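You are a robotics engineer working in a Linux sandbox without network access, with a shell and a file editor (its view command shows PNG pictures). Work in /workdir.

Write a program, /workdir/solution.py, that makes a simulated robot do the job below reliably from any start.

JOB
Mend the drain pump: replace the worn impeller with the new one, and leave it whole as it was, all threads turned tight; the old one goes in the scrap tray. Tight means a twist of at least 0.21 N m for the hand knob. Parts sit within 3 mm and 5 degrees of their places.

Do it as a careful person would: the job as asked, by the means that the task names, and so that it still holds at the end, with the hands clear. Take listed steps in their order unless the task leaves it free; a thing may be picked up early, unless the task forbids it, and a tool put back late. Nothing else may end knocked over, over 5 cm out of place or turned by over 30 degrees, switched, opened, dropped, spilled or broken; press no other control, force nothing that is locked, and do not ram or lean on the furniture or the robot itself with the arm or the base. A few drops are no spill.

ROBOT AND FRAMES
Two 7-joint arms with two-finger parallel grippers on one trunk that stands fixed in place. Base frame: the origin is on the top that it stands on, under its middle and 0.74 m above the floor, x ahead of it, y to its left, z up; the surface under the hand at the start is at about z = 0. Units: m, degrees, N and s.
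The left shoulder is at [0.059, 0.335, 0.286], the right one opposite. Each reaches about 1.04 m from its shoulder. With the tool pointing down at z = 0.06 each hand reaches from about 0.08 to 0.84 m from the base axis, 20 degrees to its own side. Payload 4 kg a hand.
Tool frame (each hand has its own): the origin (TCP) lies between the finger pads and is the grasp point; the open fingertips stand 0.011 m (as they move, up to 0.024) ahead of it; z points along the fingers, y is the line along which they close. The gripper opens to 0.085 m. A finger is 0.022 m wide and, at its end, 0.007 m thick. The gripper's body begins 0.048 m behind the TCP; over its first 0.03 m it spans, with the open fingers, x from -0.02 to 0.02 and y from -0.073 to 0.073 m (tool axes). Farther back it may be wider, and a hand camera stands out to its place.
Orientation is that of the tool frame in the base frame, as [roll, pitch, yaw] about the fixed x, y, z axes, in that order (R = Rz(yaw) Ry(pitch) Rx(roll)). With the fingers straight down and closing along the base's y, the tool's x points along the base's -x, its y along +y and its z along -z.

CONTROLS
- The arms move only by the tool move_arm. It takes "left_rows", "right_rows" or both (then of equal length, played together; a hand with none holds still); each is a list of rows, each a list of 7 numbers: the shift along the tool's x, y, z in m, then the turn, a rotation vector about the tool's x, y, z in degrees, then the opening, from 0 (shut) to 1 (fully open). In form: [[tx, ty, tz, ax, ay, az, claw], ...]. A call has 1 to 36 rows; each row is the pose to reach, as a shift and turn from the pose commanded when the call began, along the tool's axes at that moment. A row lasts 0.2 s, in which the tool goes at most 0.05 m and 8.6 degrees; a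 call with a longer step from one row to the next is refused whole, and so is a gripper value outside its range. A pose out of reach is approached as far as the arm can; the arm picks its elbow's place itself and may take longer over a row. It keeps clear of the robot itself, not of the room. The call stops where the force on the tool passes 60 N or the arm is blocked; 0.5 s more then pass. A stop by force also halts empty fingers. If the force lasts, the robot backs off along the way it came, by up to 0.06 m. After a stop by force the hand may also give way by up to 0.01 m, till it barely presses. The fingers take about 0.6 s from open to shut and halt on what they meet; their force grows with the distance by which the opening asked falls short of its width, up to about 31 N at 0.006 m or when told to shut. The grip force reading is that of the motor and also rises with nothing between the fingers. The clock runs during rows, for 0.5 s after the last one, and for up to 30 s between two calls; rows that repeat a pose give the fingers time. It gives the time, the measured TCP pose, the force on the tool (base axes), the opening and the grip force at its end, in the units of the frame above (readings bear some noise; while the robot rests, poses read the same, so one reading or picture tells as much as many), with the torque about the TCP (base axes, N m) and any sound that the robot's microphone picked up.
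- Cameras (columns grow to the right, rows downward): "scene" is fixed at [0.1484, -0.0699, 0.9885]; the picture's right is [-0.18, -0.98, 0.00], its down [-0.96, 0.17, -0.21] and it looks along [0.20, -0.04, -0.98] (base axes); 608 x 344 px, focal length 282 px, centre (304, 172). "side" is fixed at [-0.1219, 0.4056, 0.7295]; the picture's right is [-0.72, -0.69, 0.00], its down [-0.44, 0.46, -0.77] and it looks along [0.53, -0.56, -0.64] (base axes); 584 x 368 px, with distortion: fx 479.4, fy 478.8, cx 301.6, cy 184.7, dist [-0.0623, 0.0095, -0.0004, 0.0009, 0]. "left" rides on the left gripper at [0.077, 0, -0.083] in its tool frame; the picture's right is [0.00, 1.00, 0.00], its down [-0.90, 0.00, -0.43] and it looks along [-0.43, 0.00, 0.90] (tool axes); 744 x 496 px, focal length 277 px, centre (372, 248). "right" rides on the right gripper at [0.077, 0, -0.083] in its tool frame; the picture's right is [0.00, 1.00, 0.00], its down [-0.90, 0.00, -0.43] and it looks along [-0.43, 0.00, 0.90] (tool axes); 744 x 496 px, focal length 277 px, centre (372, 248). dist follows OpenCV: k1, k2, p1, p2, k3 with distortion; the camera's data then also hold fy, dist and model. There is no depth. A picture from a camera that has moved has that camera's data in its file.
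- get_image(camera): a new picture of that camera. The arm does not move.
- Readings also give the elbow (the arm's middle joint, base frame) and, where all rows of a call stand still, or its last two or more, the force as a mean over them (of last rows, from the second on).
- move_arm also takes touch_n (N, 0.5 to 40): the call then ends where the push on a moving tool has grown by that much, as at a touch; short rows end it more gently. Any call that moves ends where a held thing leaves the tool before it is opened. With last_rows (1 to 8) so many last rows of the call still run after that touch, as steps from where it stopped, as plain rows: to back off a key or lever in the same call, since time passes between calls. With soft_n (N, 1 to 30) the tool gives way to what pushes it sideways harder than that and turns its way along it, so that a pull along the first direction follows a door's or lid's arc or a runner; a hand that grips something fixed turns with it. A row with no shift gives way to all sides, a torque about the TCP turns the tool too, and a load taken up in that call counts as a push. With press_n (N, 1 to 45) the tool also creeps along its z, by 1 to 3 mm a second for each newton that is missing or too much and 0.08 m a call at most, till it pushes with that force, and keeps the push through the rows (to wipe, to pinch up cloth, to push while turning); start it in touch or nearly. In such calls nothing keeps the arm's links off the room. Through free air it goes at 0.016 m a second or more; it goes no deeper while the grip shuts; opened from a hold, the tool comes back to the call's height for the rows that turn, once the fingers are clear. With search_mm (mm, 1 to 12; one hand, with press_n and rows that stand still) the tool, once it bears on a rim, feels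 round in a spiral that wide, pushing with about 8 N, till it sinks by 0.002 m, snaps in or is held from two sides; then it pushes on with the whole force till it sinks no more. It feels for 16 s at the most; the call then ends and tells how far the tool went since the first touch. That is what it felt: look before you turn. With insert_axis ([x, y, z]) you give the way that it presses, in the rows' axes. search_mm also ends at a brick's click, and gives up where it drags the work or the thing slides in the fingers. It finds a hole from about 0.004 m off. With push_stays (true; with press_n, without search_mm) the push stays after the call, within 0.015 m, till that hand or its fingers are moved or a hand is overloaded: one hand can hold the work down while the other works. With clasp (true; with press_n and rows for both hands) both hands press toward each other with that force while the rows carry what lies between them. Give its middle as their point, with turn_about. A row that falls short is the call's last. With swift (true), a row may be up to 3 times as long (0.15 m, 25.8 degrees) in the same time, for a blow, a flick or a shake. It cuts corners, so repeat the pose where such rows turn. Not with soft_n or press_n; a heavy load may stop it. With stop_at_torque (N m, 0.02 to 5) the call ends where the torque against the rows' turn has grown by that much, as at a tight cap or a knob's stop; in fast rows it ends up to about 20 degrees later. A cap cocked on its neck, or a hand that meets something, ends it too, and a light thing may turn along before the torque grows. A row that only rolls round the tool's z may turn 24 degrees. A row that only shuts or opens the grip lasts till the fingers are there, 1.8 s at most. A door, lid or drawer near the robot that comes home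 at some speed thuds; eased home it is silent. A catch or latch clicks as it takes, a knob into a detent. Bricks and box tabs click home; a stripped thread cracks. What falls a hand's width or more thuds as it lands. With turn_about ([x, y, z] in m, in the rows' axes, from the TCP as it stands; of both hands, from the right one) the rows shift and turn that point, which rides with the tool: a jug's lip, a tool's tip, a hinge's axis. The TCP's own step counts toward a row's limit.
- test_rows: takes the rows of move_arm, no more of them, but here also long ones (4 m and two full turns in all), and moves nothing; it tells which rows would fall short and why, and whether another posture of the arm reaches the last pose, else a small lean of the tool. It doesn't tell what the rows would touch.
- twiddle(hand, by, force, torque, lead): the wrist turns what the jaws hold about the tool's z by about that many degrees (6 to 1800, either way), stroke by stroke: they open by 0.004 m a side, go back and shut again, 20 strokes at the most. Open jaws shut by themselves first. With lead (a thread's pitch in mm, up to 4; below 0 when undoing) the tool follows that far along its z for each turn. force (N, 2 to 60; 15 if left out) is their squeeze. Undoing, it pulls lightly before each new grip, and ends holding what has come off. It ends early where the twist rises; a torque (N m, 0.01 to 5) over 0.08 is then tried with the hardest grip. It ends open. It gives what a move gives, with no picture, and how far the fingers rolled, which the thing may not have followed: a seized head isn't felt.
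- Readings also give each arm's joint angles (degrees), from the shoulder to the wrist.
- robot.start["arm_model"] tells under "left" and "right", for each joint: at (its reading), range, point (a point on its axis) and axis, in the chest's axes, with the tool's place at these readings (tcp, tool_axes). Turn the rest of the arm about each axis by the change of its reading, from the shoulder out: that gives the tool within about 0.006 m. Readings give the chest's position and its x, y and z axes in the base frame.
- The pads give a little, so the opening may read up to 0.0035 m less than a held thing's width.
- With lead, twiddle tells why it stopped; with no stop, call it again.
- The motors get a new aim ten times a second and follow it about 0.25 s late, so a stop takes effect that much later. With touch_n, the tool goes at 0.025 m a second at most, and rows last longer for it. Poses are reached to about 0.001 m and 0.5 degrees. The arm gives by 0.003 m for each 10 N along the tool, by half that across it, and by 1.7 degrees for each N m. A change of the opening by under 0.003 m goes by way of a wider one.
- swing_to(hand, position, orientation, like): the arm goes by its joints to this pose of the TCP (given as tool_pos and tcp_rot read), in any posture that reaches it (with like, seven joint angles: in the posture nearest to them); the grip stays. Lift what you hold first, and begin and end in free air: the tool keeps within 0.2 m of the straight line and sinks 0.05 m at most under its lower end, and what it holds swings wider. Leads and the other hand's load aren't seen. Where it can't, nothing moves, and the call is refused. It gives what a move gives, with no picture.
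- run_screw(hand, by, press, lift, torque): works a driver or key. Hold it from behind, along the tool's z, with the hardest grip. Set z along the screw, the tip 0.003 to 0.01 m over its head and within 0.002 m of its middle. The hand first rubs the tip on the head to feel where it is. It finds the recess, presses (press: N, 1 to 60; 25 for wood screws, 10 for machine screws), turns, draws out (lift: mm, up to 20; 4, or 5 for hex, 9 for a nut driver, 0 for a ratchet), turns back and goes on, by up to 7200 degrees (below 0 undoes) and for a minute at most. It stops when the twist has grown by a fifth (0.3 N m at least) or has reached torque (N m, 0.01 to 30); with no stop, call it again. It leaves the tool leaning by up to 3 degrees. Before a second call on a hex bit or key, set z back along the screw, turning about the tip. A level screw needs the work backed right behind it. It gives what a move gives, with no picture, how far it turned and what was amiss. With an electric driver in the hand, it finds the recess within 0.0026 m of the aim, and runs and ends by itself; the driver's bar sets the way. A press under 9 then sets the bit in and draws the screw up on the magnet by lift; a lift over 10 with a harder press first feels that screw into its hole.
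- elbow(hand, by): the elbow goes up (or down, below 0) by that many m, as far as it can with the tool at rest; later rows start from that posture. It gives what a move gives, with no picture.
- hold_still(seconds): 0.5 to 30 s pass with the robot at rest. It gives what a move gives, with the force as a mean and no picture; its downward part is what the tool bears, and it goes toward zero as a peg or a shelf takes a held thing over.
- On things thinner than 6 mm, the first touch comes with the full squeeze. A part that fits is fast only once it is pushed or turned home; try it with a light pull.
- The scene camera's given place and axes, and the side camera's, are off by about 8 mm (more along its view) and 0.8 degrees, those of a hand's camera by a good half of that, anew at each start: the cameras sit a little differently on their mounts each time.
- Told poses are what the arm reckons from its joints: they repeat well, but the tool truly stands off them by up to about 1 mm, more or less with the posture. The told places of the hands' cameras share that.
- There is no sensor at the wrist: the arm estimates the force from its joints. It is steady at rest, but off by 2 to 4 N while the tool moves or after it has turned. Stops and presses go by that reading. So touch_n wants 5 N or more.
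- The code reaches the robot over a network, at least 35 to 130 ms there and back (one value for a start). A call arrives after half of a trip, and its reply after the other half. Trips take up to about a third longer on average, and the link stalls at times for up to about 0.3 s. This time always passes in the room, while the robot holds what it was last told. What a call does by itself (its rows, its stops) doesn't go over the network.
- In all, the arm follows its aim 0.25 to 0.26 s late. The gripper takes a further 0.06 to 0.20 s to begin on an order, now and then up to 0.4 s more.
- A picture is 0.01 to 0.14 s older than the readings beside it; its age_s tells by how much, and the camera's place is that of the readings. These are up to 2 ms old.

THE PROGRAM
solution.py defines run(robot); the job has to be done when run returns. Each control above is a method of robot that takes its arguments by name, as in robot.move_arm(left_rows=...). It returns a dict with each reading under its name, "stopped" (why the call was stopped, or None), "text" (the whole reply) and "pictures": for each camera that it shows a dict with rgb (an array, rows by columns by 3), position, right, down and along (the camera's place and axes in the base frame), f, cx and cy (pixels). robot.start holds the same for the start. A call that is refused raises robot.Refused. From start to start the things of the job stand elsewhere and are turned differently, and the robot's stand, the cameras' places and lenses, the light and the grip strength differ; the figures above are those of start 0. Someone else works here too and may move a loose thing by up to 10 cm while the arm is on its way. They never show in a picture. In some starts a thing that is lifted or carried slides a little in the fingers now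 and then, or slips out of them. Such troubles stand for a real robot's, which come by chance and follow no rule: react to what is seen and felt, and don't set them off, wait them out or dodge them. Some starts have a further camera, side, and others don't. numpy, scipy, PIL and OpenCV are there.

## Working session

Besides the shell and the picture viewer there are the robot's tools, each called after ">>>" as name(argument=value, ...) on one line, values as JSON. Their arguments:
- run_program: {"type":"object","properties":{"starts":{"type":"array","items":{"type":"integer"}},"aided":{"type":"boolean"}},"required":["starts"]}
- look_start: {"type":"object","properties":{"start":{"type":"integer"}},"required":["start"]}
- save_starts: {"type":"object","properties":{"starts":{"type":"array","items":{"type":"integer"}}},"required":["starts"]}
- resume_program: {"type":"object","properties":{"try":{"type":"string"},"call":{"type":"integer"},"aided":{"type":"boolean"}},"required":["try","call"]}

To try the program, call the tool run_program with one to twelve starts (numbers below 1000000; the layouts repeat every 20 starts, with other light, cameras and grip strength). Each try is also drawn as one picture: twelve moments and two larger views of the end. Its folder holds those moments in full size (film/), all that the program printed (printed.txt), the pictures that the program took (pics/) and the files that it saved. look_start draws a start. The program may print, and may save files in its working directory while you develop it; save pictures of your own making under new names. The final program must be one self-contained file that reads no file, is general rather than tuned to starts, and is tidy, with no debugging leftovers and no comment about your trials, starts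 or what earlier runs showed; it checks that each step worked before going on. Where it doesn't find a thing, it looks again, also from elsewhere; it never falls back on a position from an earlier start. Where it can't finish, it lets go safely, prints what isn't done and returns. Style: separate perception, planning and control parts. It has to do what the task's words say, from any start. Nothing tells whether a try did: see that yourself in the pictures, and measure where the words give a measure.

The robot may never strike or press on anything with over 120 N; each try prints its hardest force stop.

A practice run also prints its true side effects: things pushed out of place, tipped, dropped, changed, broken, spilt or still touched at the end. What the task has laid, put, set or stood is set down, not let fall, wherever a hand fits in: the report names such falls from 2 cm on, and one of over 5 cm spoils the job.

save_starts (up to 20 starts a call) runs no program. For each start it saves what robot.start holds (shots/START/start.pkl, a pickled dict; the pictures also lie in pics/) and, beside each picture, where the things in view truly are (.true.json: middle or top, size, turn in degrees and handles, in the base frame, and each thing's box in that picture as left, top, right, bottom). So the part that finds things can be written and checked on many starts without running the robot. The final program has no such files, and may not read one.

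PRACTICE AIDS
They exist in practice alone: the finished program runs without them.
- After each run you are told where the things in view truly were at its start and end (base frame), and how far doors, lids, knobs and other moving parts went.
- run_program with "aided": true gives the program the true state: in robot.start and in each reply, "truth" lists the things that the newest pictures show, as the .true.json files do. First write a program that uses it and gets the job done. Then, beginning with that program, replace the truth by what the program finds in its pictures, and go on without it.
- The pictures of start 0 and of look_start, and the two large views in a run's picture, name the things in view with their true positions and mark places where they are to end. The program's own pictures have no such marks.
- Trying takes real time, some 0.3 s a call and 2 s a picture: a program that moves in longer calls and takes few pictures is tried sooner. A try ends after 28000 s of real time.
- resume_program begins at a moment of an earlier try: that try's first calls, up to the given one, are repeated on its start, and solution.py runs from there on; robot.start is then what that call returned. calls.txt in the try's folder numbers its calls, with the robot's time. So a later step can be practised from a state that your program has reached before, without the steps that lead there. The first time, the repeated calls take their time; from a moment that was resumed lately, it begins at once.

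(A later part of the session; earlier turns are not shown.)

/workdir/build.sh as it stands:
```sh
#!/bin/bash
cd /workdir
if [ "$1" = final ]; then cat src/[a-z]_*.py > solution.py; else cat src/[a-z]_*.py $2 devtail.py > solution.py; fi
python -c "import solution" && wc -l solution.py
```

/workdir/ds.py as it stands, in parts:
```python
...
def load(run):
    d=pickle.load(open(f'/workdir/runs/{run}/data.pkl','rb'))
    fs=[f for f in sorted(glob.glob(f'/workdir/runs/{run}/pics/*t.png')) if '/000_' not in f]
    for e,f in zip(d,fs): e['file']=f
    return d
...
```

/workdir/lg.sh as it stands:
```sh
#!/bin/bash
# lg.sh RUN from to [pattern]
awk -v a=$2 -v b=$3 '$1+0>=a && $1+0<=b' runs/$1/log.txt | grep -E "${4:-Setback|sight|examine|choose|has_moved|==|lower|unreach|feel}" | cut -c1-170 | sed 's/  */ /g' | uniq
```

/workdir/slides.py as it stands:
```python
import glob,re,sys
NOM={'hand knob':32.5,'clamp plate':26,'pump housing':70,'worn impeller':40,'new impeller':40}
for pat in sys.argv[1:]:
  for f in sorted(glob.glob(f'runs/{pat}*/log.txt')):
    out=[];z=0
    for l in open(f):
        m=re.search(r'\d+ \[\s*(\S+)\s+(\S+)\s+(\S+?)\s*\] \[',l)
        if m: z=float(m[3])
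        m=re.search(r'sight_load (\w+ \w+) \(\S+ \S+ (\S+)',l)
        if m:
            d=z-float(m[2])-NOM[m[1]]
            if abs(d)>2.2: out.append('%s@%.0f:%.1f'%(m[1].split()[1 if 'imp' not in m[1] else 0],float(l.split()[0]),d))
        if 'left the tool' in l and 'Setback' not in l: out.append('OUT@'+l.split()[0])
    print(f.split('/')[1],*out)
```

>>> run_program(starts=[0,2,4,6,7,9,10,11,12,13], aided=true)

```text
start 0: the program ran to its end; ended at 1117 s after 572 calls; force stops 0; side effects: none; picture: runs/016_start0/film.png
truly, at the start (base frame, m): new impeller middle [0.231, 0.039, 0.014], turned -157.0 degrees; pump housing middle [0.311, 0.0, 0.094], turned -90.0 degrees; clamp plate middle [0.325, 0.0, 0.108], turned -90.0 degrees; hand knob middle [0.325, 0.046, 0.116], turned -90.0 degrees; hand knob middle [0.325, -0.046, 0.116], turned -90.0 degrees; bomba scrap top [0.383, -0.173, 0.004], turned 22.0 degrees; leaflet middle [0.588, -0.029, 0.133], turned -89.0 degrees; scrap tray middle [0.383, -0.173, 0.012], turned 22.0 degrees
truly, at the end (base frame, m): new impeller middle [0.325, 0.001, 0.078], turned 180.0 degrees; pump housing middle [0.311, 0.0, 0.094], turned -90.0 degrees; clamp plate middle [0.326, 0.001, 0.108], turned -90.0 degrees; hand knob middle [0.325, 0.046, 0.116], turned 138.0 degrees; hand knob middle [0.325, -0.046, 0.116], turned 119.0 degrees; worn impeller middle [0.384, -0.171, 0.018], turned -98.0 degrees; bomba scrap top [0.383, -0.173, 0.004], turned 22.0 degrees; scrap tray middle [0.383, -0.173, 0.012], turned 22.0 degrees; leaflet middle [0.588, -0.029, 0.133], turned -89.0 degrees
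 183.2 Setback: dropped on purpose
 358.2 Setback: dropped on purpose
 473.7 Setback: dropped on purpose
1116.8 The pump is mended.

start 2: the program ran to its end; ended at 662 s after 296 calls; force stops 0; side effects: bomba worn was dropped, not set down; picture: runs/016_start2/film.png
truly, at the start (base frame, m): new impeller middle [0.19, 0.168, 0.014], turned 56.0 degrees; pump housing middle [0.261, 0.05, 0.094], turned -90.0 degrees; clamp plate middle [0.275, 0.05, 0.108], turned -90.0 degrees; hand knob middle [0.275, 0.096, 0.116], turned -90.0 degrees; hand knob middle [0.275, 0.004, 0.116], turned -90.0 degrees; bomba scrap top [0.327, -0.159, 0.004], turned -91.0 degrees; leaflet middle [0.517, -0.029, 0.133], turned -94.0 degrees; scrap tray middle [0.327, -0.159, 0.012], turned -91.0 degrees
truly, at the end (base frame, m): new impeller middle [0.19, 0.168, 0.014], turned 56.0 degrees; pump housing middle [0.129, 0.069, 0.036], turned -135.0 degrees; clamp plate middle [0.391, -0.35, 0.008], turned -90.0 degrees; hand knob middle [0.33, 0.173, 0.013], turned -79.0 degrees; hand knob middle [0.26, 0.19, 0.013], turned -36.0 degrees; worn impeller middle [0.327, 0.137, 0.013], turned 114.0 degrees; bomba scrap top [0.327, -0.159, 0.004], turned -91.0 degrees; scrap tray middle [0.327, -0.159, 0.012], turned -91.0 degrees; leaflet middle [0.517, -0.029, 0.133], turned -94.0 degrees
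 423.1 Setback: dropped on purpose
 469.0 Setback: the hand can't get at the worn impeller
 526.7 Setback: the hand can't get at the worn impeller
 580.7 Setback: the hand can't get at the worn impeller
 638.7 Setback: the hand can't get at the worn impeller
 661.8 Not done: put the worn impeller in the scrap tray; fit the new impeller; fit the pump housing; fit the clamp plate; start hand knob 1 on its stud; run hand knob 1 down; start hand knob 2 on its stud; run hand knob 2 down; turn both hand knobs tight; check the finished work

start 4: the program ran to its end; ended at 1166 s after 470 calls; force stops 0; side effects: none; picture: runs/016_start4/film.png
truly, at the start (base frame, m): new impeller middle [0.42, 0.09, 0.014], turned 167.0 degrees; pump housing middle [0.311, 0.05, 0.094], turned -90.0 degrees; clamp plate middle [0.325, 0.05, 0.108], turned -90.0 degrees; hand knob middle [0.325, 0.096, 0.116], turned -90.0 degrees; hand knob middle [0.325, 0.004, 0.116], turned -90.0 degrees; bomba scrap top [0.389, -0.093, 0.004], turned 151.0 degrees; scrap tray middle [0.389, -0.093, 0.012], turned 151.0 degrees; leaflet middle [0.602, 0.091, 0.133], turned -92.0 degrees
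truly, at the end (base frame, m): new impeller middle [0.325, 0.05, 0.078], turned -179.0 degrees; pump housing middle [0.245, -0.113, 0.02], turned -1.0 degrees; clamp plate middle [0.25, 0.22, 0.008], turned -90.0 degrees; hand knob middle [0.23, 0.0, 0.013], turned 55.0 degrees; hand knob middle [0.23, 0.1, 0.013], turned 9.0 degrees; worn impeller middle [0.39, -0.093, 0.018], turned -90.0 degrees; bomba scrap top [0.389, -0.093, 0.004], turned 151.0 degrees; scrap tray middle [0.389, -0.093, 0.012], turned 151.0 degrees; leaflet middle [0.602, 0.091, 0.133], turned -92.0 degrees
 429.7 Setback: dropped on purpose
 480.0 Setback: dropped on purpose
 597.4 Setback: dropped on purpose
 694.7 Setback: the fingers met something on the way to the pump housing
 779.6 Setback: the fingers met something on the way to the pump housing
 988.5 Setback: the fingers met something on the way to the pump housing
1157.8 Setback: the fingers met something on the way to the pump housing
1166.0 Not done: fit the pump housing; fit the clamp plate; start hand knob 1 on its stud; run hand knob 1 down; start hand knob 2 on its stud; run hand knob 2 down; turn both hand knobs tight; check the finished work

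start 6: the program ran to its end; ended at 891 s after 360 calls; force stops 0; side effects: none; picture: runs/016_start6/film.png
truly, at the start (base frame, m): new impeller middle [0.133, 0.067, 0.014], turned -173.0 degrees; pump housing middle [0.261, 0.15, 0.094], turned -90.0 degrees; clamp plate middle [0.275, 0.15, 0.108], turned -90.0 degrees; hand knob middle [0.275, 0.196, 0.116], turned -90.0 degrees; hand knob middle [0.275, 0.104, 0.116], turned -90.0 degrees; bomba scrap top [0.345, -0.14, 0.004], turned -90.0 degrees; scrap tray middle [0.345, -0.14, 0.012], turned -90.0 degrees; leaflet middle [0.499, 0.233, 0.133], turned -72.0 degrees
truly, at the end (base frame, m): new impeller middle [0.275, 0.15, 0.078], turned 180.0 degrees; pump housing middle [0.432, 0.079, 0.024], turned 68.0 degrees; clamp plate middle [0.51, -0.1, 0.008], turned -45.0 degrees; hand knob middle [0.387, 0.105, 0.013], turned -36.0 degrees; hand knob middle [0.221, 0.03, 0.013], turned 53.0 degrees; worn impeller middle [0.344, -0.14, 0.018], turned -90.0 degrees; bomba scrap top [0.345, -0.14, 0.004], turned -90.0 degrees; scrap tray middle [0.345, -0.14, 0.012], turned -90.0 degrees
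 505.0 Setback: dropped on purpose
 597.2 Setback: the hand can't get at the pump housing
 684.4 Setback: the hand can't get at the pump housing
 769.0 Setback: the hand can't get at the pump housing
 854.0 Setback: the hand can't get at the pump housing
 890.7 Not done: fit the pump housing; fit the clamp plate; start hand knob 1 on its stud; run hand knob 1 down; start hand knob 2 on its stud; run hand knob 2 down; turn both hand knobs tight; check the finished work

start 7: the program ran to its end; ended at 1626 s after 427 calls; force stops 0; side effects: none; picture: runs/016_start7/film.png
truly, at the start (base frame, m): new impeller middle [0.214, 0.09, 0.014], turned 125.0 degrees; pump housing middle [0.311, 0.1, 0.094], turned -90.0 degrees; clamp plate middle [0.325, 0.1, 0.108], turned -90.0 degrees; hand knob middle [0.325, 0.146, 0.116], turned -90.0 degrees; hand knob middle [0.325, 0.054, 0.116], turned -90.0 degrees; bomba scrap top [0.395, -0.19, 0.004], turned -90.0 degrees; scrap tray middle [0.395, -0.19, 0.012], turned -90.0 degrees; leaflet middle [0.599, 0.102, 0.133], turned -94.0 degrees
truly, at the end (base frame, m): new impeller middle [0.214, 0.09, 0.014], turned 125.0 degrees; pump housing middle [0.329, 0.078, 0.103], turned -58.0 degrees; clamp plate middle [0.22, -0.04, 0.008], turned -90.0 degrees; hand knob middle [0.441, 0.1, 0.013], turned -36.0 degrees; hand knob middle [0.231, 0.17, 0.013], turned 9.0 degrees; bomba scrap top [0.395, -0.19, 0.004], turned -90.0 degrees; scrap tray middle [0.395, -0.19, 0.012], turned -90.0 degrees; leaflet middle [0.599, 0.102, 0.133], turned -94.0 degrees
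 386.5 Setback: dropped on purpose
 739.9 Setback: the pump housing is nowhere to be seen
1170.1 Setback: the pump housing is nowhere to be seen
1502.6 Setback: the pump housing is nowhere to be seen
1616.2 Setback: the arm was stopped: stopped in row 8 (right hand): the arm was blocked (hand on something outside); the commanded pose is now the measured one
1626.2 Not done: take off the pump housing; put the worn impeller in the scrap tray; fit the new impeller; fit the pump housing; fit the clamp plate; start hand knob 1 on its stud; run hand knob 1 down; start hand knob 2 on its stud; run hand knob 2 down; turn both hand knobs tight; check the finished work

start 9: the program ran to its end; ended at 2004 s after 521 calls; force stops 0; side effects: none; picture: runs/016_start9/film.png
truly, at the start (base frame, m): new impeller middle [0.346, 0.003, 0.014], turned 48.0 degrees; pump housing middle [0.311, 0.15, 0.094], turned -90.0 degrees; clamp plate middle [0.325, 0.15, 0.108], turned -90.0 degrees; hand knob middle [0.325, 0.196, 0.116], turned -90.0 degrees; hand knob middle [0.325, 0.104, 0.116], turned -90.0 degrees; bomba scrap top [0.198, -0.065, 0.004], turned -162.0 degrees; leaflet middle [0.541, 0.135, 0.133], turned -86.0 degrees; scrap tray middle [0.198, -0.065, 0.012], turned -162.0 degrees
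truly, at the end (base frame, m): new impeller middle [0.346, 0.003, 0.014], turned 48.0 degrees; pump housing middle [0.315, 0.091, 0.102], turned -124.0 degrees; clamp plate middle [0.359, -0.131, 0.008], turned -90.0 degrees; hand knob middle [0.23, 0.1, 0.013], turned 57.0 degrees; hand knob middle [0.209, 0.178, 0.015], turned -71.0 degrees; worn impeller middle [0.325, 0.15, 0.078], turned -90.0 degrees; bomba scrap top [0.199, -0.065, 0.004], turned -163.0 degrees; scrap tray middle [0.199, -0.065, 0.012], turned -163.0 degrees; leaflet middle [0.541, 0.135, 0.133], turned -86.0 degrees
 342.3 Setback: dropped on purpose
 491.6 Setback: dropped on purpose
 833.9 Setback: the pump housing is nowhere to be seen
1272.1 Setback: the pump housing is nowhere to be seen
1637.5 Setback: the pump housing is nowhere to be seen
1967.9 Setback: the pump housing is nowhere to be seen
2004.0 Not done: take off the pump housing; put the worn impeller in the scrap tray; fit the new impeller; fit the pump housing; fit the clamp plate; start hand knob 1 on its stud; run hand knob 1 down; start hand knob 2 on its stud; run hand knob 2 down; turn both hand knobs tight; check the finished work

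start 10: the program ran to its end; ended at 851 s after 343 calls; force stops 0; side effects: none; picture: runs/016_start10/film.png
truly, at the start (base frame, m): new impeller middle [0.225, 0.03, 0.014], turned -44.0 degrees; pump housing middle [0.211, 0.15, 0.094], turned -90.0 degrees; clamp plate middle [0.225, 0.15, 0.108], turned -90.0 degrees; hand knob middle [0.225, 0.196, 0.116], turned -90.0 degrees; hand knob middle [0.225, 0.104, 0.116], turned -90.0 degrees; bomba scrap top [0.295, -0.14, 0.004], turned -90.0 degrees; scrap tray middle [0.295, -0.14, 0.012], turned -90.0 degrees; leaflet middle [0.443, 0.208, 0.133], turned -80.0 degrees
truly, at the end (base frame, m): new impeller middle [0.183, -0.099, 0.014], turned -76.0 degrees; pump housing middle [0.417, -0.16, 0.024], turned 140.0 degrees; clamp plate middle [0.441, -0.102, 0.008], turned -34.0 degrees; hand knob middle [0.286, 0.04, 0.014], turned -43.0 degrees; hand knob middle [0.27, -0.031, 0.013], turned 54.0 degrees; worn impeller middle [0.225, 0.15, 0.078], turned -90.0 degrees; bomba scrap top [0.295, -0.14, 0.004], turned -90.0 degrees; scrap tray middle [0.295, -0.14, 0.012], turned -90.0 degrees; leaflet middle [0.443, 0.208, 0.133], turned -80.0 degrees
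 357.4 Setback: dropped on purpose
 522.3 Setback: dropped on purpose
 627.2 Setback: the arm was stopped: stopped in row 20 (right hand): the arm was blocked (forearm on something outside); the commanded pose is now the measured one
 643.6 Setback: the arm was stopped: stopped in row 3 (right hand): the arm was blocked (forearm on something outside); the commanded pose is now the measured one
 655.3 Setback: the arm was stopped: stopped in row 2 (right hand): the arm was blocked; the commanded pose is now the measured one
 665.4 Setback: the arm was stopped: stopped in row 3 (right hand): the arm was blocked; the commanded pose is now the measured one
 676.5 Setback: the arm was stopped: stopped in row 2 (right hand): the arm was blocked (forearm on something outside); the commanded pose is now the measured one
 704.2 Setback: the arm was stopped: stopped in row 2 (right hand): the arm was blocked (forearm on something outside); the commanded pose is now the measured one
 851.4 Not done: take off the pump housing; put the worn impeller in the scrap tray; fit the new impeller; fit the pump housing; fit the clamp plate; start hand knob 1 on its stud; run hand knob 1 down; start hand knob 2 on its stud; run hand knob 2 down; turn both hand knobs tight; check the finished work

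start 11: the program ran to its end; ended at 1201 s after 662 calls; force stops 0; side effects: none; picture: runs/016_start11/film.png
truly, at the start (base frame, m): new impeller middle [0.135, -0.05, 0.014], turned 177.0 degrees; pump housing middle [0.311, 0.1, 0.094], turned -90.0 degrees; clamp plate middle [0.325, 0.1, 0.108], turned -90.0 degrees; hand knob middle [0.325, 0.146, 0.116], turned -90.0 degrees; hand knob middle [0.325, 0.054, 0.116], turned -90.0 degrees; worn impeller middle [0.325, 0.1, 0.078], turned -90.0 degrees; bomba scrap top [0.395, -0.19, 0.004], turned -90.0 degrees; scrap tray middle [0.395, -0.19, 0.012], turned -90.0 degrees; leaflet middle [0.575, 0.176, 0.133], turned -81.0 degrees
truly, at the end (base frame, m): new impeller middle [0.325, 0.1, 0.078], turned 180.0 degrees; pump housing middle [0.144, 0.094, 0.036], turned -157.0 degrees; clamp plate middle [0.401, -0.069, 0.008], turned -90.0 degrees; hand knob middle [0.227, -0.004, 0.015], turned -120.0 degrees; hand knob middle [0.231, 0.149, 0.013], turned -28.0 degrees; worn impeller middle [0.396, -0.19, 0.018], turned -64.0 degrees; bomba scrap top [0.395, -0.19, 0.004], turned -90.0 degrees
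 182.6 Setback: dropped on purpose
 406.9 Setback: the arm fell short of its aim
 537.6 Setback: the hand can't get at the scrap tray
 616.5 Setback: the hand can't get at the scrap tray
 701.5 Setback: dropped on purpose
 815.3 Setback: the pump housing can't be fitted with this grasp
 904.3 Setback: the pump housing can't be fitted with this grasp
 917.7 Setback: dropped on purpose
1007.1 Setback: the arm fell short of its aim
1102.6 Setback: the pump housing can't be fitted with this grasp
1186.0 Setback: the arm fell short of its aim
1189.8 Setback: the arm fell short of its aim
1193.7 Setback: the arm fell short of its aim
1197.5 Setback: the arm fell short of its aim
1201.5 Setback: the arm fell short of its aim
1201.5 Not done: fit the pump housing; fit the clamp plate; start hand knob 1 on its stud; run hand knob 1 down; start hand knob 2 on its stud; run hand knob 2 down; turn both hand knobs tight; check the finished work

start 12: the program ran to its end; ended at 1531 s after 531 calls; force stops 0; side effects: none; picture: runs/016_start12/film.png
truly, at the start (base frame, m): new impeller middle [0.268, -0.022, 0.014], turned 98.0 degrees; pump housing middle [0.311, 0.1, 0.094], turned -90.0 degrees; clamp plate middle [0.325, 0.1, 0.108], turned -90.0 degrees; hand knob middle [0.325, 0.146, 0.116], turned -90.0 degrees; hand knob middle [0.325, 0.054, 0.116], turned -90.0 degrees; worn impeller middle [0.325, 0.1, 0.078], turned -90.0 degrees; bomba scrap top [0.395, -0.19, 0.004], turned -90.0 degrees; leaflet middle [0.521, 0.111, 0.133], turned -89.0 degrees; scrap tray middle [0.395, -0.19, 0.012], turned -90.0 degrees
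truly, at the end (base frame, m): new impeller middle [0.25, -0.011, 0.014], turned 75.0 degrees; pump housing middle [0.126, 0.101, 0.036], turned -90.0 degrees; clamp plate middle [0.251, 0.271, 0.008], turned -108.0 degrees; hand knob middle [0.228, 0.149, 0.013], turned 8.0 degrees; hand knob middle [0.23, 0.051, 0.013], turned 54.0 degrees; worn impeller middle [0.263, -0.024, 0.021], turned 167.0 degrees; bomba scrap top [0.395, -0.19, 0.004], turned -90.0 degrees; scrap tray middle [0.395, -0.19, 0.012], turned -90.0 degrees; leaflet middle [0.521, 0.111, 0.133], turned -89.0 degrees
 377.4 Setback: dropped on purpose
 524.5 Setback: dropped on purpose
 600.4 Setback: dropped on purpose
 887.8 Setback: the worn impeller is nowhere to be seen
1200.3 Setback: the worn impeller is nowhere to be seen
1494.9 Setback: the worn impeller is nowhere to be seen
1531.1 Not done: put the worn impeller in the scrap tray; fit the new impeller; fit the pump housing; fit the clamp plate; start hand knob 1 on its stud; run hand knob 1 down; start hand knob 2 on its stud; run hand knob 2 down; turn both hand knobs tight; check the finished work

start 13: the program ran to its end; ended at 1491 s after 543 calls; force stops 0; side effects: none; picture: runs/016_start13/film.png
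truly, at the start (base frame, m): new impeller middle [0.271, -0.124, 0.014], turned 113.0 degrees; pump housing middle [0.311, 0.05, 0.094], turned -90.0 degrees; clamp plate middle [0.325, 0.05, 0.108], turned -90.0 degrees; hand knob middle [0.325, 0.096, 0.116], turned -90.0 degrees; hand knob middle [0.325, 0.004, 0.116], turned -90.0 degrees; worn impeller middle [0.325, 0.05, 0.078], turned -90.0 degrees; bomba scrap top [0.375, -0.162, 0.004], turned 3.0 degrees; scrap tray middle [0.375, -0.162, 0.012], turned 3.0 degrees; leaflet middle [0.573, 0.104, 0.133], turned -87.0 degrees
truly, at the end (base frame, m): new impeller middle [0.325, 0.05, 0.078], turned 90.0 degrees; pump housing middle [0.311, 0.051, 0.094], turned -90.0 degrees; clamp plate middle [0.233, 0.168, 0.022], turned 166.0 degrees; hand knob middle [0.231, 0.1, 0.013], turned 9.0 degrees; hand knob middle [0.23, 0.0, 0.013], turned 54.0 degrees; worn impeller middle [0.376, -0.162, 0.018], turned -87.0 degrees; bomba scrap top [0.375, -0.162, 0.004], turned 3.0 degrees; scrap tray middle [0.375, -0.162, 0.012], turned 3.0 degrees; leaflet middle [0.573, 0.104, 0.133], turned -87.0 degrees
 384.8 Setback: dropped on purpose
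 555.7 Setback: dropped on purpose
 777.6 Setback: the clamp plate is nowhere to be seen
1016.5 Setback: the clamp plate is nowhere to be seen
1238.3 Setback: the clamp plate is nowhere to be seen
1463.9 Setback: the clamp plate is nowhere to be seen
1491.2 Not done: fit the clamp plate; start hand knob 1 on its stud; run hand knob 1 down; start hand knob 2 on its stud; run hand knob 2 down; turn both hand knobs tight; check the finished work
```

```bash
cd /workdir && for s in 0 2 4 6 7 9 10 11 12 13; do echo "-- $s"; grep -E "examine|on purpose" runs/016_start$s/log.txt | sed 's/  */ /g' | awk '{k=$3 $4 $5; if (k==p) n++; else n=0; p=k; if (n<3) print}' | cut -c1-140; done
```

```text
-- 0
 183.2 Setback: dropped on purpose
 209.7 examine hand knob True (408.1 14.7 0.0 y60.0 t0) err(0.1 0.7 0.0 y-1) tilt 0 a0.83 pic 10 12.8s
 358.2 Setback: dropped on purpose
 390.8 examine hand knob True (153.9 -75.3 15.4 y-112.8 t91) err(4.9 12.7 15.4 y18) tilt 90 a0.76 pic 15 4.0s
 445.7 examine hand knob True (267.7 139.6 15.0 y-156.3 t90) err(11.7 5.6 15.0 y19) tilt 90 a0.70 pic 21 6.1s
 473.7 Setback: dropped on purpose
 503.8 examine clamp plate True (352.5 156.0 0.0 y4.2 t0) err(0.5 1.0 0.0 y0) tilt 0 a0.81 pic 26 33.1s
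 872.9 examine hand knob True (223.3 105.5 0.0 y16.6 t0) err(0.3 0.5 0.0 y-0) tilt 0 a0.89 pic 63 4.3s
-- 2
 423.1 Setback: dropped on purpose
 469.0 examine worn impeller True (340.0 135.9 20.3 y149.4 t121) err(13.0 -1.1 40.3 y35) tilt 121 a0.58 pic 26 15.4s
 526.7 examine worn impeller True (340.1 135.8 20.6 y148.9 t121) err(13.1 -1.2 40.6 y35) tilt 121 a0.58 pic 30 13.5s
 580.7 examine worn impeller True (340.1 135.8 20.7 y149.7 t121) err(13.1 -1.2 40.7 y36) tilt 121 a0.59 pic 34 15.2s
-- 4
 429.7 Setback: dropped on purpose
 457.7 examine worn impeller True (377.3 -65.1 4.3 y0.5 t0) err(0.3 -0.1 0.3 y1) tilt 0 a0.71 pic 26 4.3s
 480.0 Setback: dropped on purpose
 511.8 examine worn impeller True (391.0 -92.2 3.7 y1.2 t0) err(-0.0 -0.2 -0.3 y0) tilt 0 a0.72 pic 32 4.9s
 597.4 Setback: dropped on purpose
 655.8 examine pump housing True (262.0 -114.3 46.2 y82.8 t120) err(24.4 0.0 87.2 y-0) tilt 121 a0.71 pic 50 50.1s
 741.1 examine pump housing True (266.2 -106.8 45.3 y88.3 t120) err(24.7 1.4 86.3 y0) tilt 120 a0.71 pic 54 47.9s
 828.5 examine pump housing False (343.3 -112.3 47.6 y53.7 t121) err(100.6 -7.1 88.6 y-33) tilt 120 pic 58 40.5s
 950.5 examine pump housing True (267.5 -104.6 45.4 y86.7 t120) err(24.8 0.6 86.4 y-0) tilt 120 a0.72 pic 63 36.2s
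1029.6 examine pump housing False (343.1 -112.0 47.6 y52.9 t121) err(98.6 -10.8 88.6 y-35) tilt 120 pic 67 31.9s
1119.8 examine pump housing True (269.0 -99.4 45.4 y87.7 t120) err(24.6 1.8 86.4 y-0) tilt 120 a0.71 pic 71 37.1s
-- 6
 505.0 Setback: dropped on purpose
 597.2 examine pump housing True (393.0 80.4 29.0 y158.4 t90) err(-26.2 -3.8 48.0 y0) tilt 90 a0.67 pic 39 44.8s
 684.4 examine pump housing True (393.1 80.7 29.4 y157.4 t90) err(-26.1 -3.5 48.4 y-1) tilt 90 a0.67 pic 43 41.2s
 769.0 examine pump housing True (393.1 80.5 29.6 y157.6 t90) err(-26.1 -3.7 48.6 y-0) tilt 90 a0.67 pic 47 46.2s
-- 7
 386.5 Setback: dropped on purpose
 442.9 examine pump housing False (515.5 258.2 47.5 y-102.5 t121) err(174.8 172.8 -8.5 y-135) tilt 22 pic 22 24.8s
 524.9 examine pump housing False (318.3 79.0 87.3 y34.2 t90) err(-22.4 -6.3 31.3 y2) tilt 22 pic 26 72.8s
 612.2 examine pump housing False (319.0 106.8 105.3 y-139.1 t121) err(-21.7 21.5 49.3 y-171) tilt 22 pic 30 69.9s
-- 9
 342.3 Setback: dropped on purpose
 373.5 examine hand knob True (235.0 38.0 25.1 y-0.1 t177) err(0.0 1.0 25.1 y36) tilt 180 a0.77 pic 14 4.0s
 429.9 examine hand knob True (197.1 174.4 15.7 y18.7 t90) err(-11.9 -3.6 21.7 y18) tilt 90 a0.79 pic 20 5.9s
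 491.6 Setback: dropped on purpose
 549.5 examine pump housing False (384.9 202.7 133.4 y-139.7 t90) err(58.5 119.4 87.4 y-106) tilt 36 pic 29 18.7s
 627.0 examine pump housing False (327.6 79.6 105.2 y141.4 t121) err(1.1 -3.7 59.2 y175) tilt 36 pic 33 116.6s
 748.3 examine pump housing False (334.9 114.2 105.4 y160.7 t121) err(8.5 30.9 59.4 y-165) tilt 36 pic 38 98.2s
-- 10
 357.4 Setback: dropped on purpose
 386.7 examine clamp plate True (267.9 28.3 22.1 y-80.0 t165) err(-2.1 -0.7 32.1 y0) tilt 165 a0.83 pic 18 26.1s
 471.0 examine clamp plate True (440.7 -102.0 0.0 y56.1 t0) err(-0.3 -0.0 0.0 y0) tilt 0 a0.74 pic 24 33.5s
 522.3 Setback: dropped on purpose
 576.5 examine pump housing True (274.9 30.6 29.1 y53.6 t80) err(13.4 21.1 50.1 y-3) tilt 80 a0.74 pic 29 45.8s
 742.2 examine pump housing False (78.8 -46.7 47.4 y153.5 t121) err(-329.3 123.8 66.4 y-77) tilt 90 pic 39 14.5s
 815.8 examine pump housing True (404.1 -196.5 29.3 y-129.0 t90) err(-4.0 -25.9 48.3 y1) tilt 90 a0.80 pic 43 47.0s
-- 11
 182.6 Setback: dropped on purpose
 208.5 examine hand knob True (162.1 171.7 25.6 y-0.6 t177) err(-0.9 0.7 25.6 y35) tilt 180 a0.79 pic 10 3.9s
 262.0 examine hand knob True (238.2 -9.7 15.2 y101.2 t90) err(11.2 -5.7 15.2 y5) tilt 90 a0.72 pic 16 3.0s
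 457.3 examine hand knob True (230.9 149.7 0.0 y43.5 t0) err(-0.1 0.7 0.0 y-0) tilt 0 a0.85 pic 25 4.1s
 590.8 examine worn impeller True (209.8 80.6 0.0 y44.4 t0) err(-0.2 0.6 0.0 y-1) tilt 0 a0.74 pic 42 7.6s
 668.6 examine worn impeller True (210.1 80.2 0.0 y44.1 t0) err(0.1 0.2 0.0 y0) tilt 0 a0.72 pic 53 11.8s
 701.5 Setback: dropped on purpose
 725.0 examine worn impeller True (279.5 12.3 0.0 y33.6 t0) err(-0.5 0.3 0.0 y-0) tilt 0 a0.67 pic 59 10.5s
 863.5 examine pump housing True (291.4 -89.7 0.0 y0.1 t0) err(0.6 0.3 0.0 y0) tilt 0 a0.76 pic 81 50.1s
 917.7 Setback: dropped on purpose
 944.4 examine pump housing True (313.3 -84.9 0.0 y59.3 t0) err(0.4 0.2 0.0 y-1) tilt 0 a0.77 pic 88 49.0s
1059.7 examine pump housing True (151.4 80.0 0.0 y-67.1 t0) err(-0.0 -0.3 0.0 y-0) tilt 0 a0.76 pic 98 36.6s
1152.1 examine pump housing True (149.8 80.8 0.0 y-67.3 t0) err(0.4 -0.5 0.0 y-0) tilt 0 a0.75 pic 108 38.7s
-- 12
 377.4 Setback: dropped on purpose
 409.3 examine clamp plate True (269.5 217.6 12.9 y162.0 t11) err(-0.5 -1.4 12.9 y0) tilt 11 a0.80 pic 18 28.6s
 524.5 Setback: dropped on purpose
 569.7 examine worn impeller True (365.6 7.0 20.1 y-163.3 t121) err(8.6 8.0 40.1 y35) tilt 121 a0.75 pic 31 8.1s
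 600.4 Setback: dropped on purpose
 636.8 examine worn impeller False (60.8 12.4 20.9 y107.3 t121) err(-202.2 36.4 29.9 y30) tilt 91 pic 36 7.0s
 691.3 examine worn impeller False (364.7 72.9 127.8 y100.2 t121) err(101.7 96.9 136.8 y23) tilt 91 pic 40 35.1s
 770.2 examine worn impeller False (373.1 -133.6 23.8 y77.1 t121) err(110.1 -109.6 32.8 y0) tilt 91 pic 44 8.3s
-- 13
 384.8 Setback: dropped on purpose
 414.3 examine pump housing True (197.3 148.2 0.0 y95.3 t0) err(-0.5 0.5 0.0 y0) tilt 0 a0.75 pic 22 42.8s
 555.7 Setback: dropped on purpose
 605.3 examine clamp plate False (237.0 183.4 0.0 y78.1 t0) err(4.0 15.4 0.0 y2) tilt 90 pic 45 27.1s
 657.2 examine clamp plate False (235.1 176.8 16.0 y75.5 t180) err(2.1 8.8 16.0 y-1) tilt 90 pic 48 25.3s
 777.6 examine clamp plate False (230.5 173.1 21.9 y-116.3 t165) err(-2.5 5.1 21.9 y-12) tilt 90 pic 54 27.1s
```

```bash
cd /workdir && python - <<'EOF'
import pickle,numpy as np
np.set_printoptions(suppress=True,precision=3)
s=pickle.load(open('shots/0/start.pkl','rb')); m=s['arm_model']['right']
for k,v in m.items(): print(k,np.array(v).round(3).tolist())
EOF
./lg.sh 016_start10 576 645 'travel|choose|unreach|grip|feel' | cut -c1-130; echo; ./lg.sh 016_start11 208 408 'travel|choose \(|unreach' | awk '$3>8 || $2!="travel"' | cut -c1-130 | head -50; head -c 600 runs/016_start10/calls.txt
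```

```text
at [-37.86, 29.64, -74.66, 82.35, 28.45, 89.01, 144.95]
range [[-175.0, 175.0], [-126.0, 126.0], [-175.0, 175.0], [2.0, 145.0], [-175.0, 175.0], [-117.0, 117.0], [-175.0, 175.0]]
point [[0.06, -0.33, -0.128], [0.057, -0.334, 0.0], [0.135, -0.403, 0.183], [0.214, -0.462, 0.369], [0.381, -0.338, 0.369], [0.468, -0.277, 0.367], [0.468, -0.276, 0.2]]
axis [[0.0, 0.0, 1.0], [0.614, 0.79, 0.0], [-0.39, 0.304, -0.869], [-0.499, 0.723, 0.477], [-0.818, -0.574, 0.014], [-0.574, 0.818, 0.001], [-0.002, -0.002, 1.0]]
 576.5 travel 5 [267. -0.2 115. ] [-179.9, 0.1, 177.6] F [-0.7, 0.9, 0.8] op 0.0848 q7 128.9
 576.5 choose None pic 29 0.0s
 576.5 unreachable right hand would fall short: row 7, 8, 10 (row 7: joint 6, 7 at its end (1 is at the shoulder); short by 0.001 
 576.5 unreachable right hand would fall short: row 5 (row 5: joint 4 at its end (1 is at the shoulder); short by 0.086 m and 0.0 
 576.5 choose None pic 29 0.4s
 576.5 unreachable right hand would fall short: row 7, 8 (row 7: joint 6, 7 at its end (1 is at the shoulder); short by 0.002 m an
 576.5 choose (261.1 -30.9 56.6 y-102.6 t160) pic 29 0.4s
 608.5 travel 3 [267.7 0.1 200.2] [-180.0, 0.1, 177.7] F [0.5, 2.5, 0.4] op 0.0848 q7 126.1
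 611.7 travel 13 [260.2 -30.3 200.4] [-179.8, -19.8, 77.5] F [-1.5, 3.2, 0.9] op 0.0405 q7 50.4
 613.5 travel 5 [260.4 -30.8 85.8] [-179.7, -19.6, 77.2] F [-2.3, 3.3, 1.1] op 0.0405 q7 87.6
 615.5 feel 7 [261.4 -30.7 56.6] [-179.8, -19.6, 77.2] F [-0.2, -1.0, 1.6] op 0.0405 q7 86.5
 616.9 grip 1 [261.1 -30.8 56.6] [-179.8, -19.6, 77.2] F [-0.4, -1.2, 1.5] op 0.0231 q7 86.5
 619.9 feel 12 [261. -30.8 101.5] [-179.7, -19.6, 77.2] F [0.5, 0.3, -1.2] op 0.0231 q7 84.1
 619.9 choose (433.2 -271.7 67.0 y-147.6 t120) pic 30 0.2s
 622.0 travel 2 [261.1 -30.5 124.3] [-179.7, -19.5, 77.2] F [0.2, -0.2, -1.4] op 0.0231 q7 73.2
 627.2 travel 20 [ 402.2 -246.6 119.5] [-179.9, 52.2, 37.1] F [1.5, 2.3, 0.0] op 0.0231 q7 34.8 the right forearm leant on somethi
 631.1 feel 17 [ 401.9 -246.3 200.2] [-179.9, 52.1, 37.1] F [0.5, -0.2, -0.4] op 0.0231 q7 36.3 stops so far: 1
 631.1 choose (432.4 -270.6 67.0 y-143.0 t120) pic 31 0.1s
 642.6 travel 6 [ 401.9 -247.2 114.1] [-179.9, 52.2, 37.0] F [0.9, 0.1, 0.5] op 0.0231 q7 34.6 stops so far: 1
 643.6 travel 3 [ 408.2 -252.3 117.4] [-179.8, 54.4, 37.0] F [0.9, 0.5, 2.0] op 0.0231 q7 35.0 the right forearm leant on somethin

 208.5 unreachable right hand would fall short: row 6, 7, 8 (row 6: the arm would meet the robot's body; short by 0.016 m and 15.0
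 208.5 unreachable right hand would fall short: row 3, 4 (row 3: joint 6 at its end (1 is at the shoulder); short by 0.004 m and 1
 208.5 choose (167.4 155.1 23.6 y-72.5 t122) pic 10 1.0s
 218.4 travel 14 [167.4 154.9 199.8] [175.1, -58.4, 111.8] F [3.3, 0.2, -0.8] op 0.0389 q7 79.6
 224.8 unreachable right hand would fall short: row 4, 5 (row 4: joint 6 at its end (1 is at the shoulder); short by 0.005 m and 8
 224.8 unreachable right hand would fall short: row 10, 11 (row 10: joint 4, 5 at its end (1 is at the shoulder); short by 0.014 m
 224.8 choose (242.5 -16.5 30.1 y152.5 t135) pic 11 0.3s
 232.2 travel 23 [242.4 -16.6 94. ] [-180.0, 45.0, -27.8] F [1.3, 1.6, -3.0] op 0.0304 q7 87.5
 253.1 travel 16 [228.8 -9.7 200.1] [180.0, -0.2, 62.0] F [0.4, -0.4, 0.4] op 0.0852 q7 123.3
 260.5 travel 29 [227.3 -9.7 199.5] [179.9, 0.1, 137.2] F [-0.9, -1.6, 2.3] op 0.0852 q7 175.2
 272.4 travel 27 [324.5 53.9 200.3] [179.9, 0.1, -72.3] F [-0.4, -1.3, 0.9] op 0.0396 q7 12.9
 400.3 choose (230.0 150.0 32.5 y-27.1 t180) pic 17 0.1s
 405.8 travel 15 [407.4 159. 76.5] [-179.9, -0.2, 69.5] F [-0.3, 0.2, 0.0] op 0.03 q7 154.2
1 1.4 s move_arm
2 2.3 s move_arm
3 3.4 s move_arm
4 4.2 s move_arm
5 5.3 s move_arm
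6 6.5 s move_arm
7 6.5 s get_image
8 11.0 s move_arm
9 13.7 s move_arm
10 16.2 s move_arm
11 16.2 s get_image
12 17.0 s move_arm
13 18.5 s move_arm
14 19.6 s move_arm
15 19.7 s get_image
16 20.5 s move_arm
17 23.4 s move_arm
18 24.5 s move_arm
19 24.6 s get_image
20 25.4 s move_arm
21 28.3 s move_arm
22 29.5 s move_arm
23 29.5 s get_image
24 30.5 s move_arm
25 33.4 s move_arm
26 34.5 s move_arm
27 34.6 s get_image
28 53.3 s move_arm
29 54.4 s move_arm
30 55.6 s move_arm
31 55.6 s get_image
32 57.4 s move_arm
3Traceback (most recent call last):
  File "<stdin>", line 4, in <module>
numpy._core._exceptions._UFuncOutputCastingError: Cannot cast ufunc 'multiply' output from dtype('float64') to dtype('bool') with casting rule 'same_kind'
```

```bash
cd /workdir && ./build.sh && sed -i "s/'clamp plate':26/'clamp plate':23.5/; s/impeller':40/impeller':38/g" slides.py
```

```text
1504 solution.py
```

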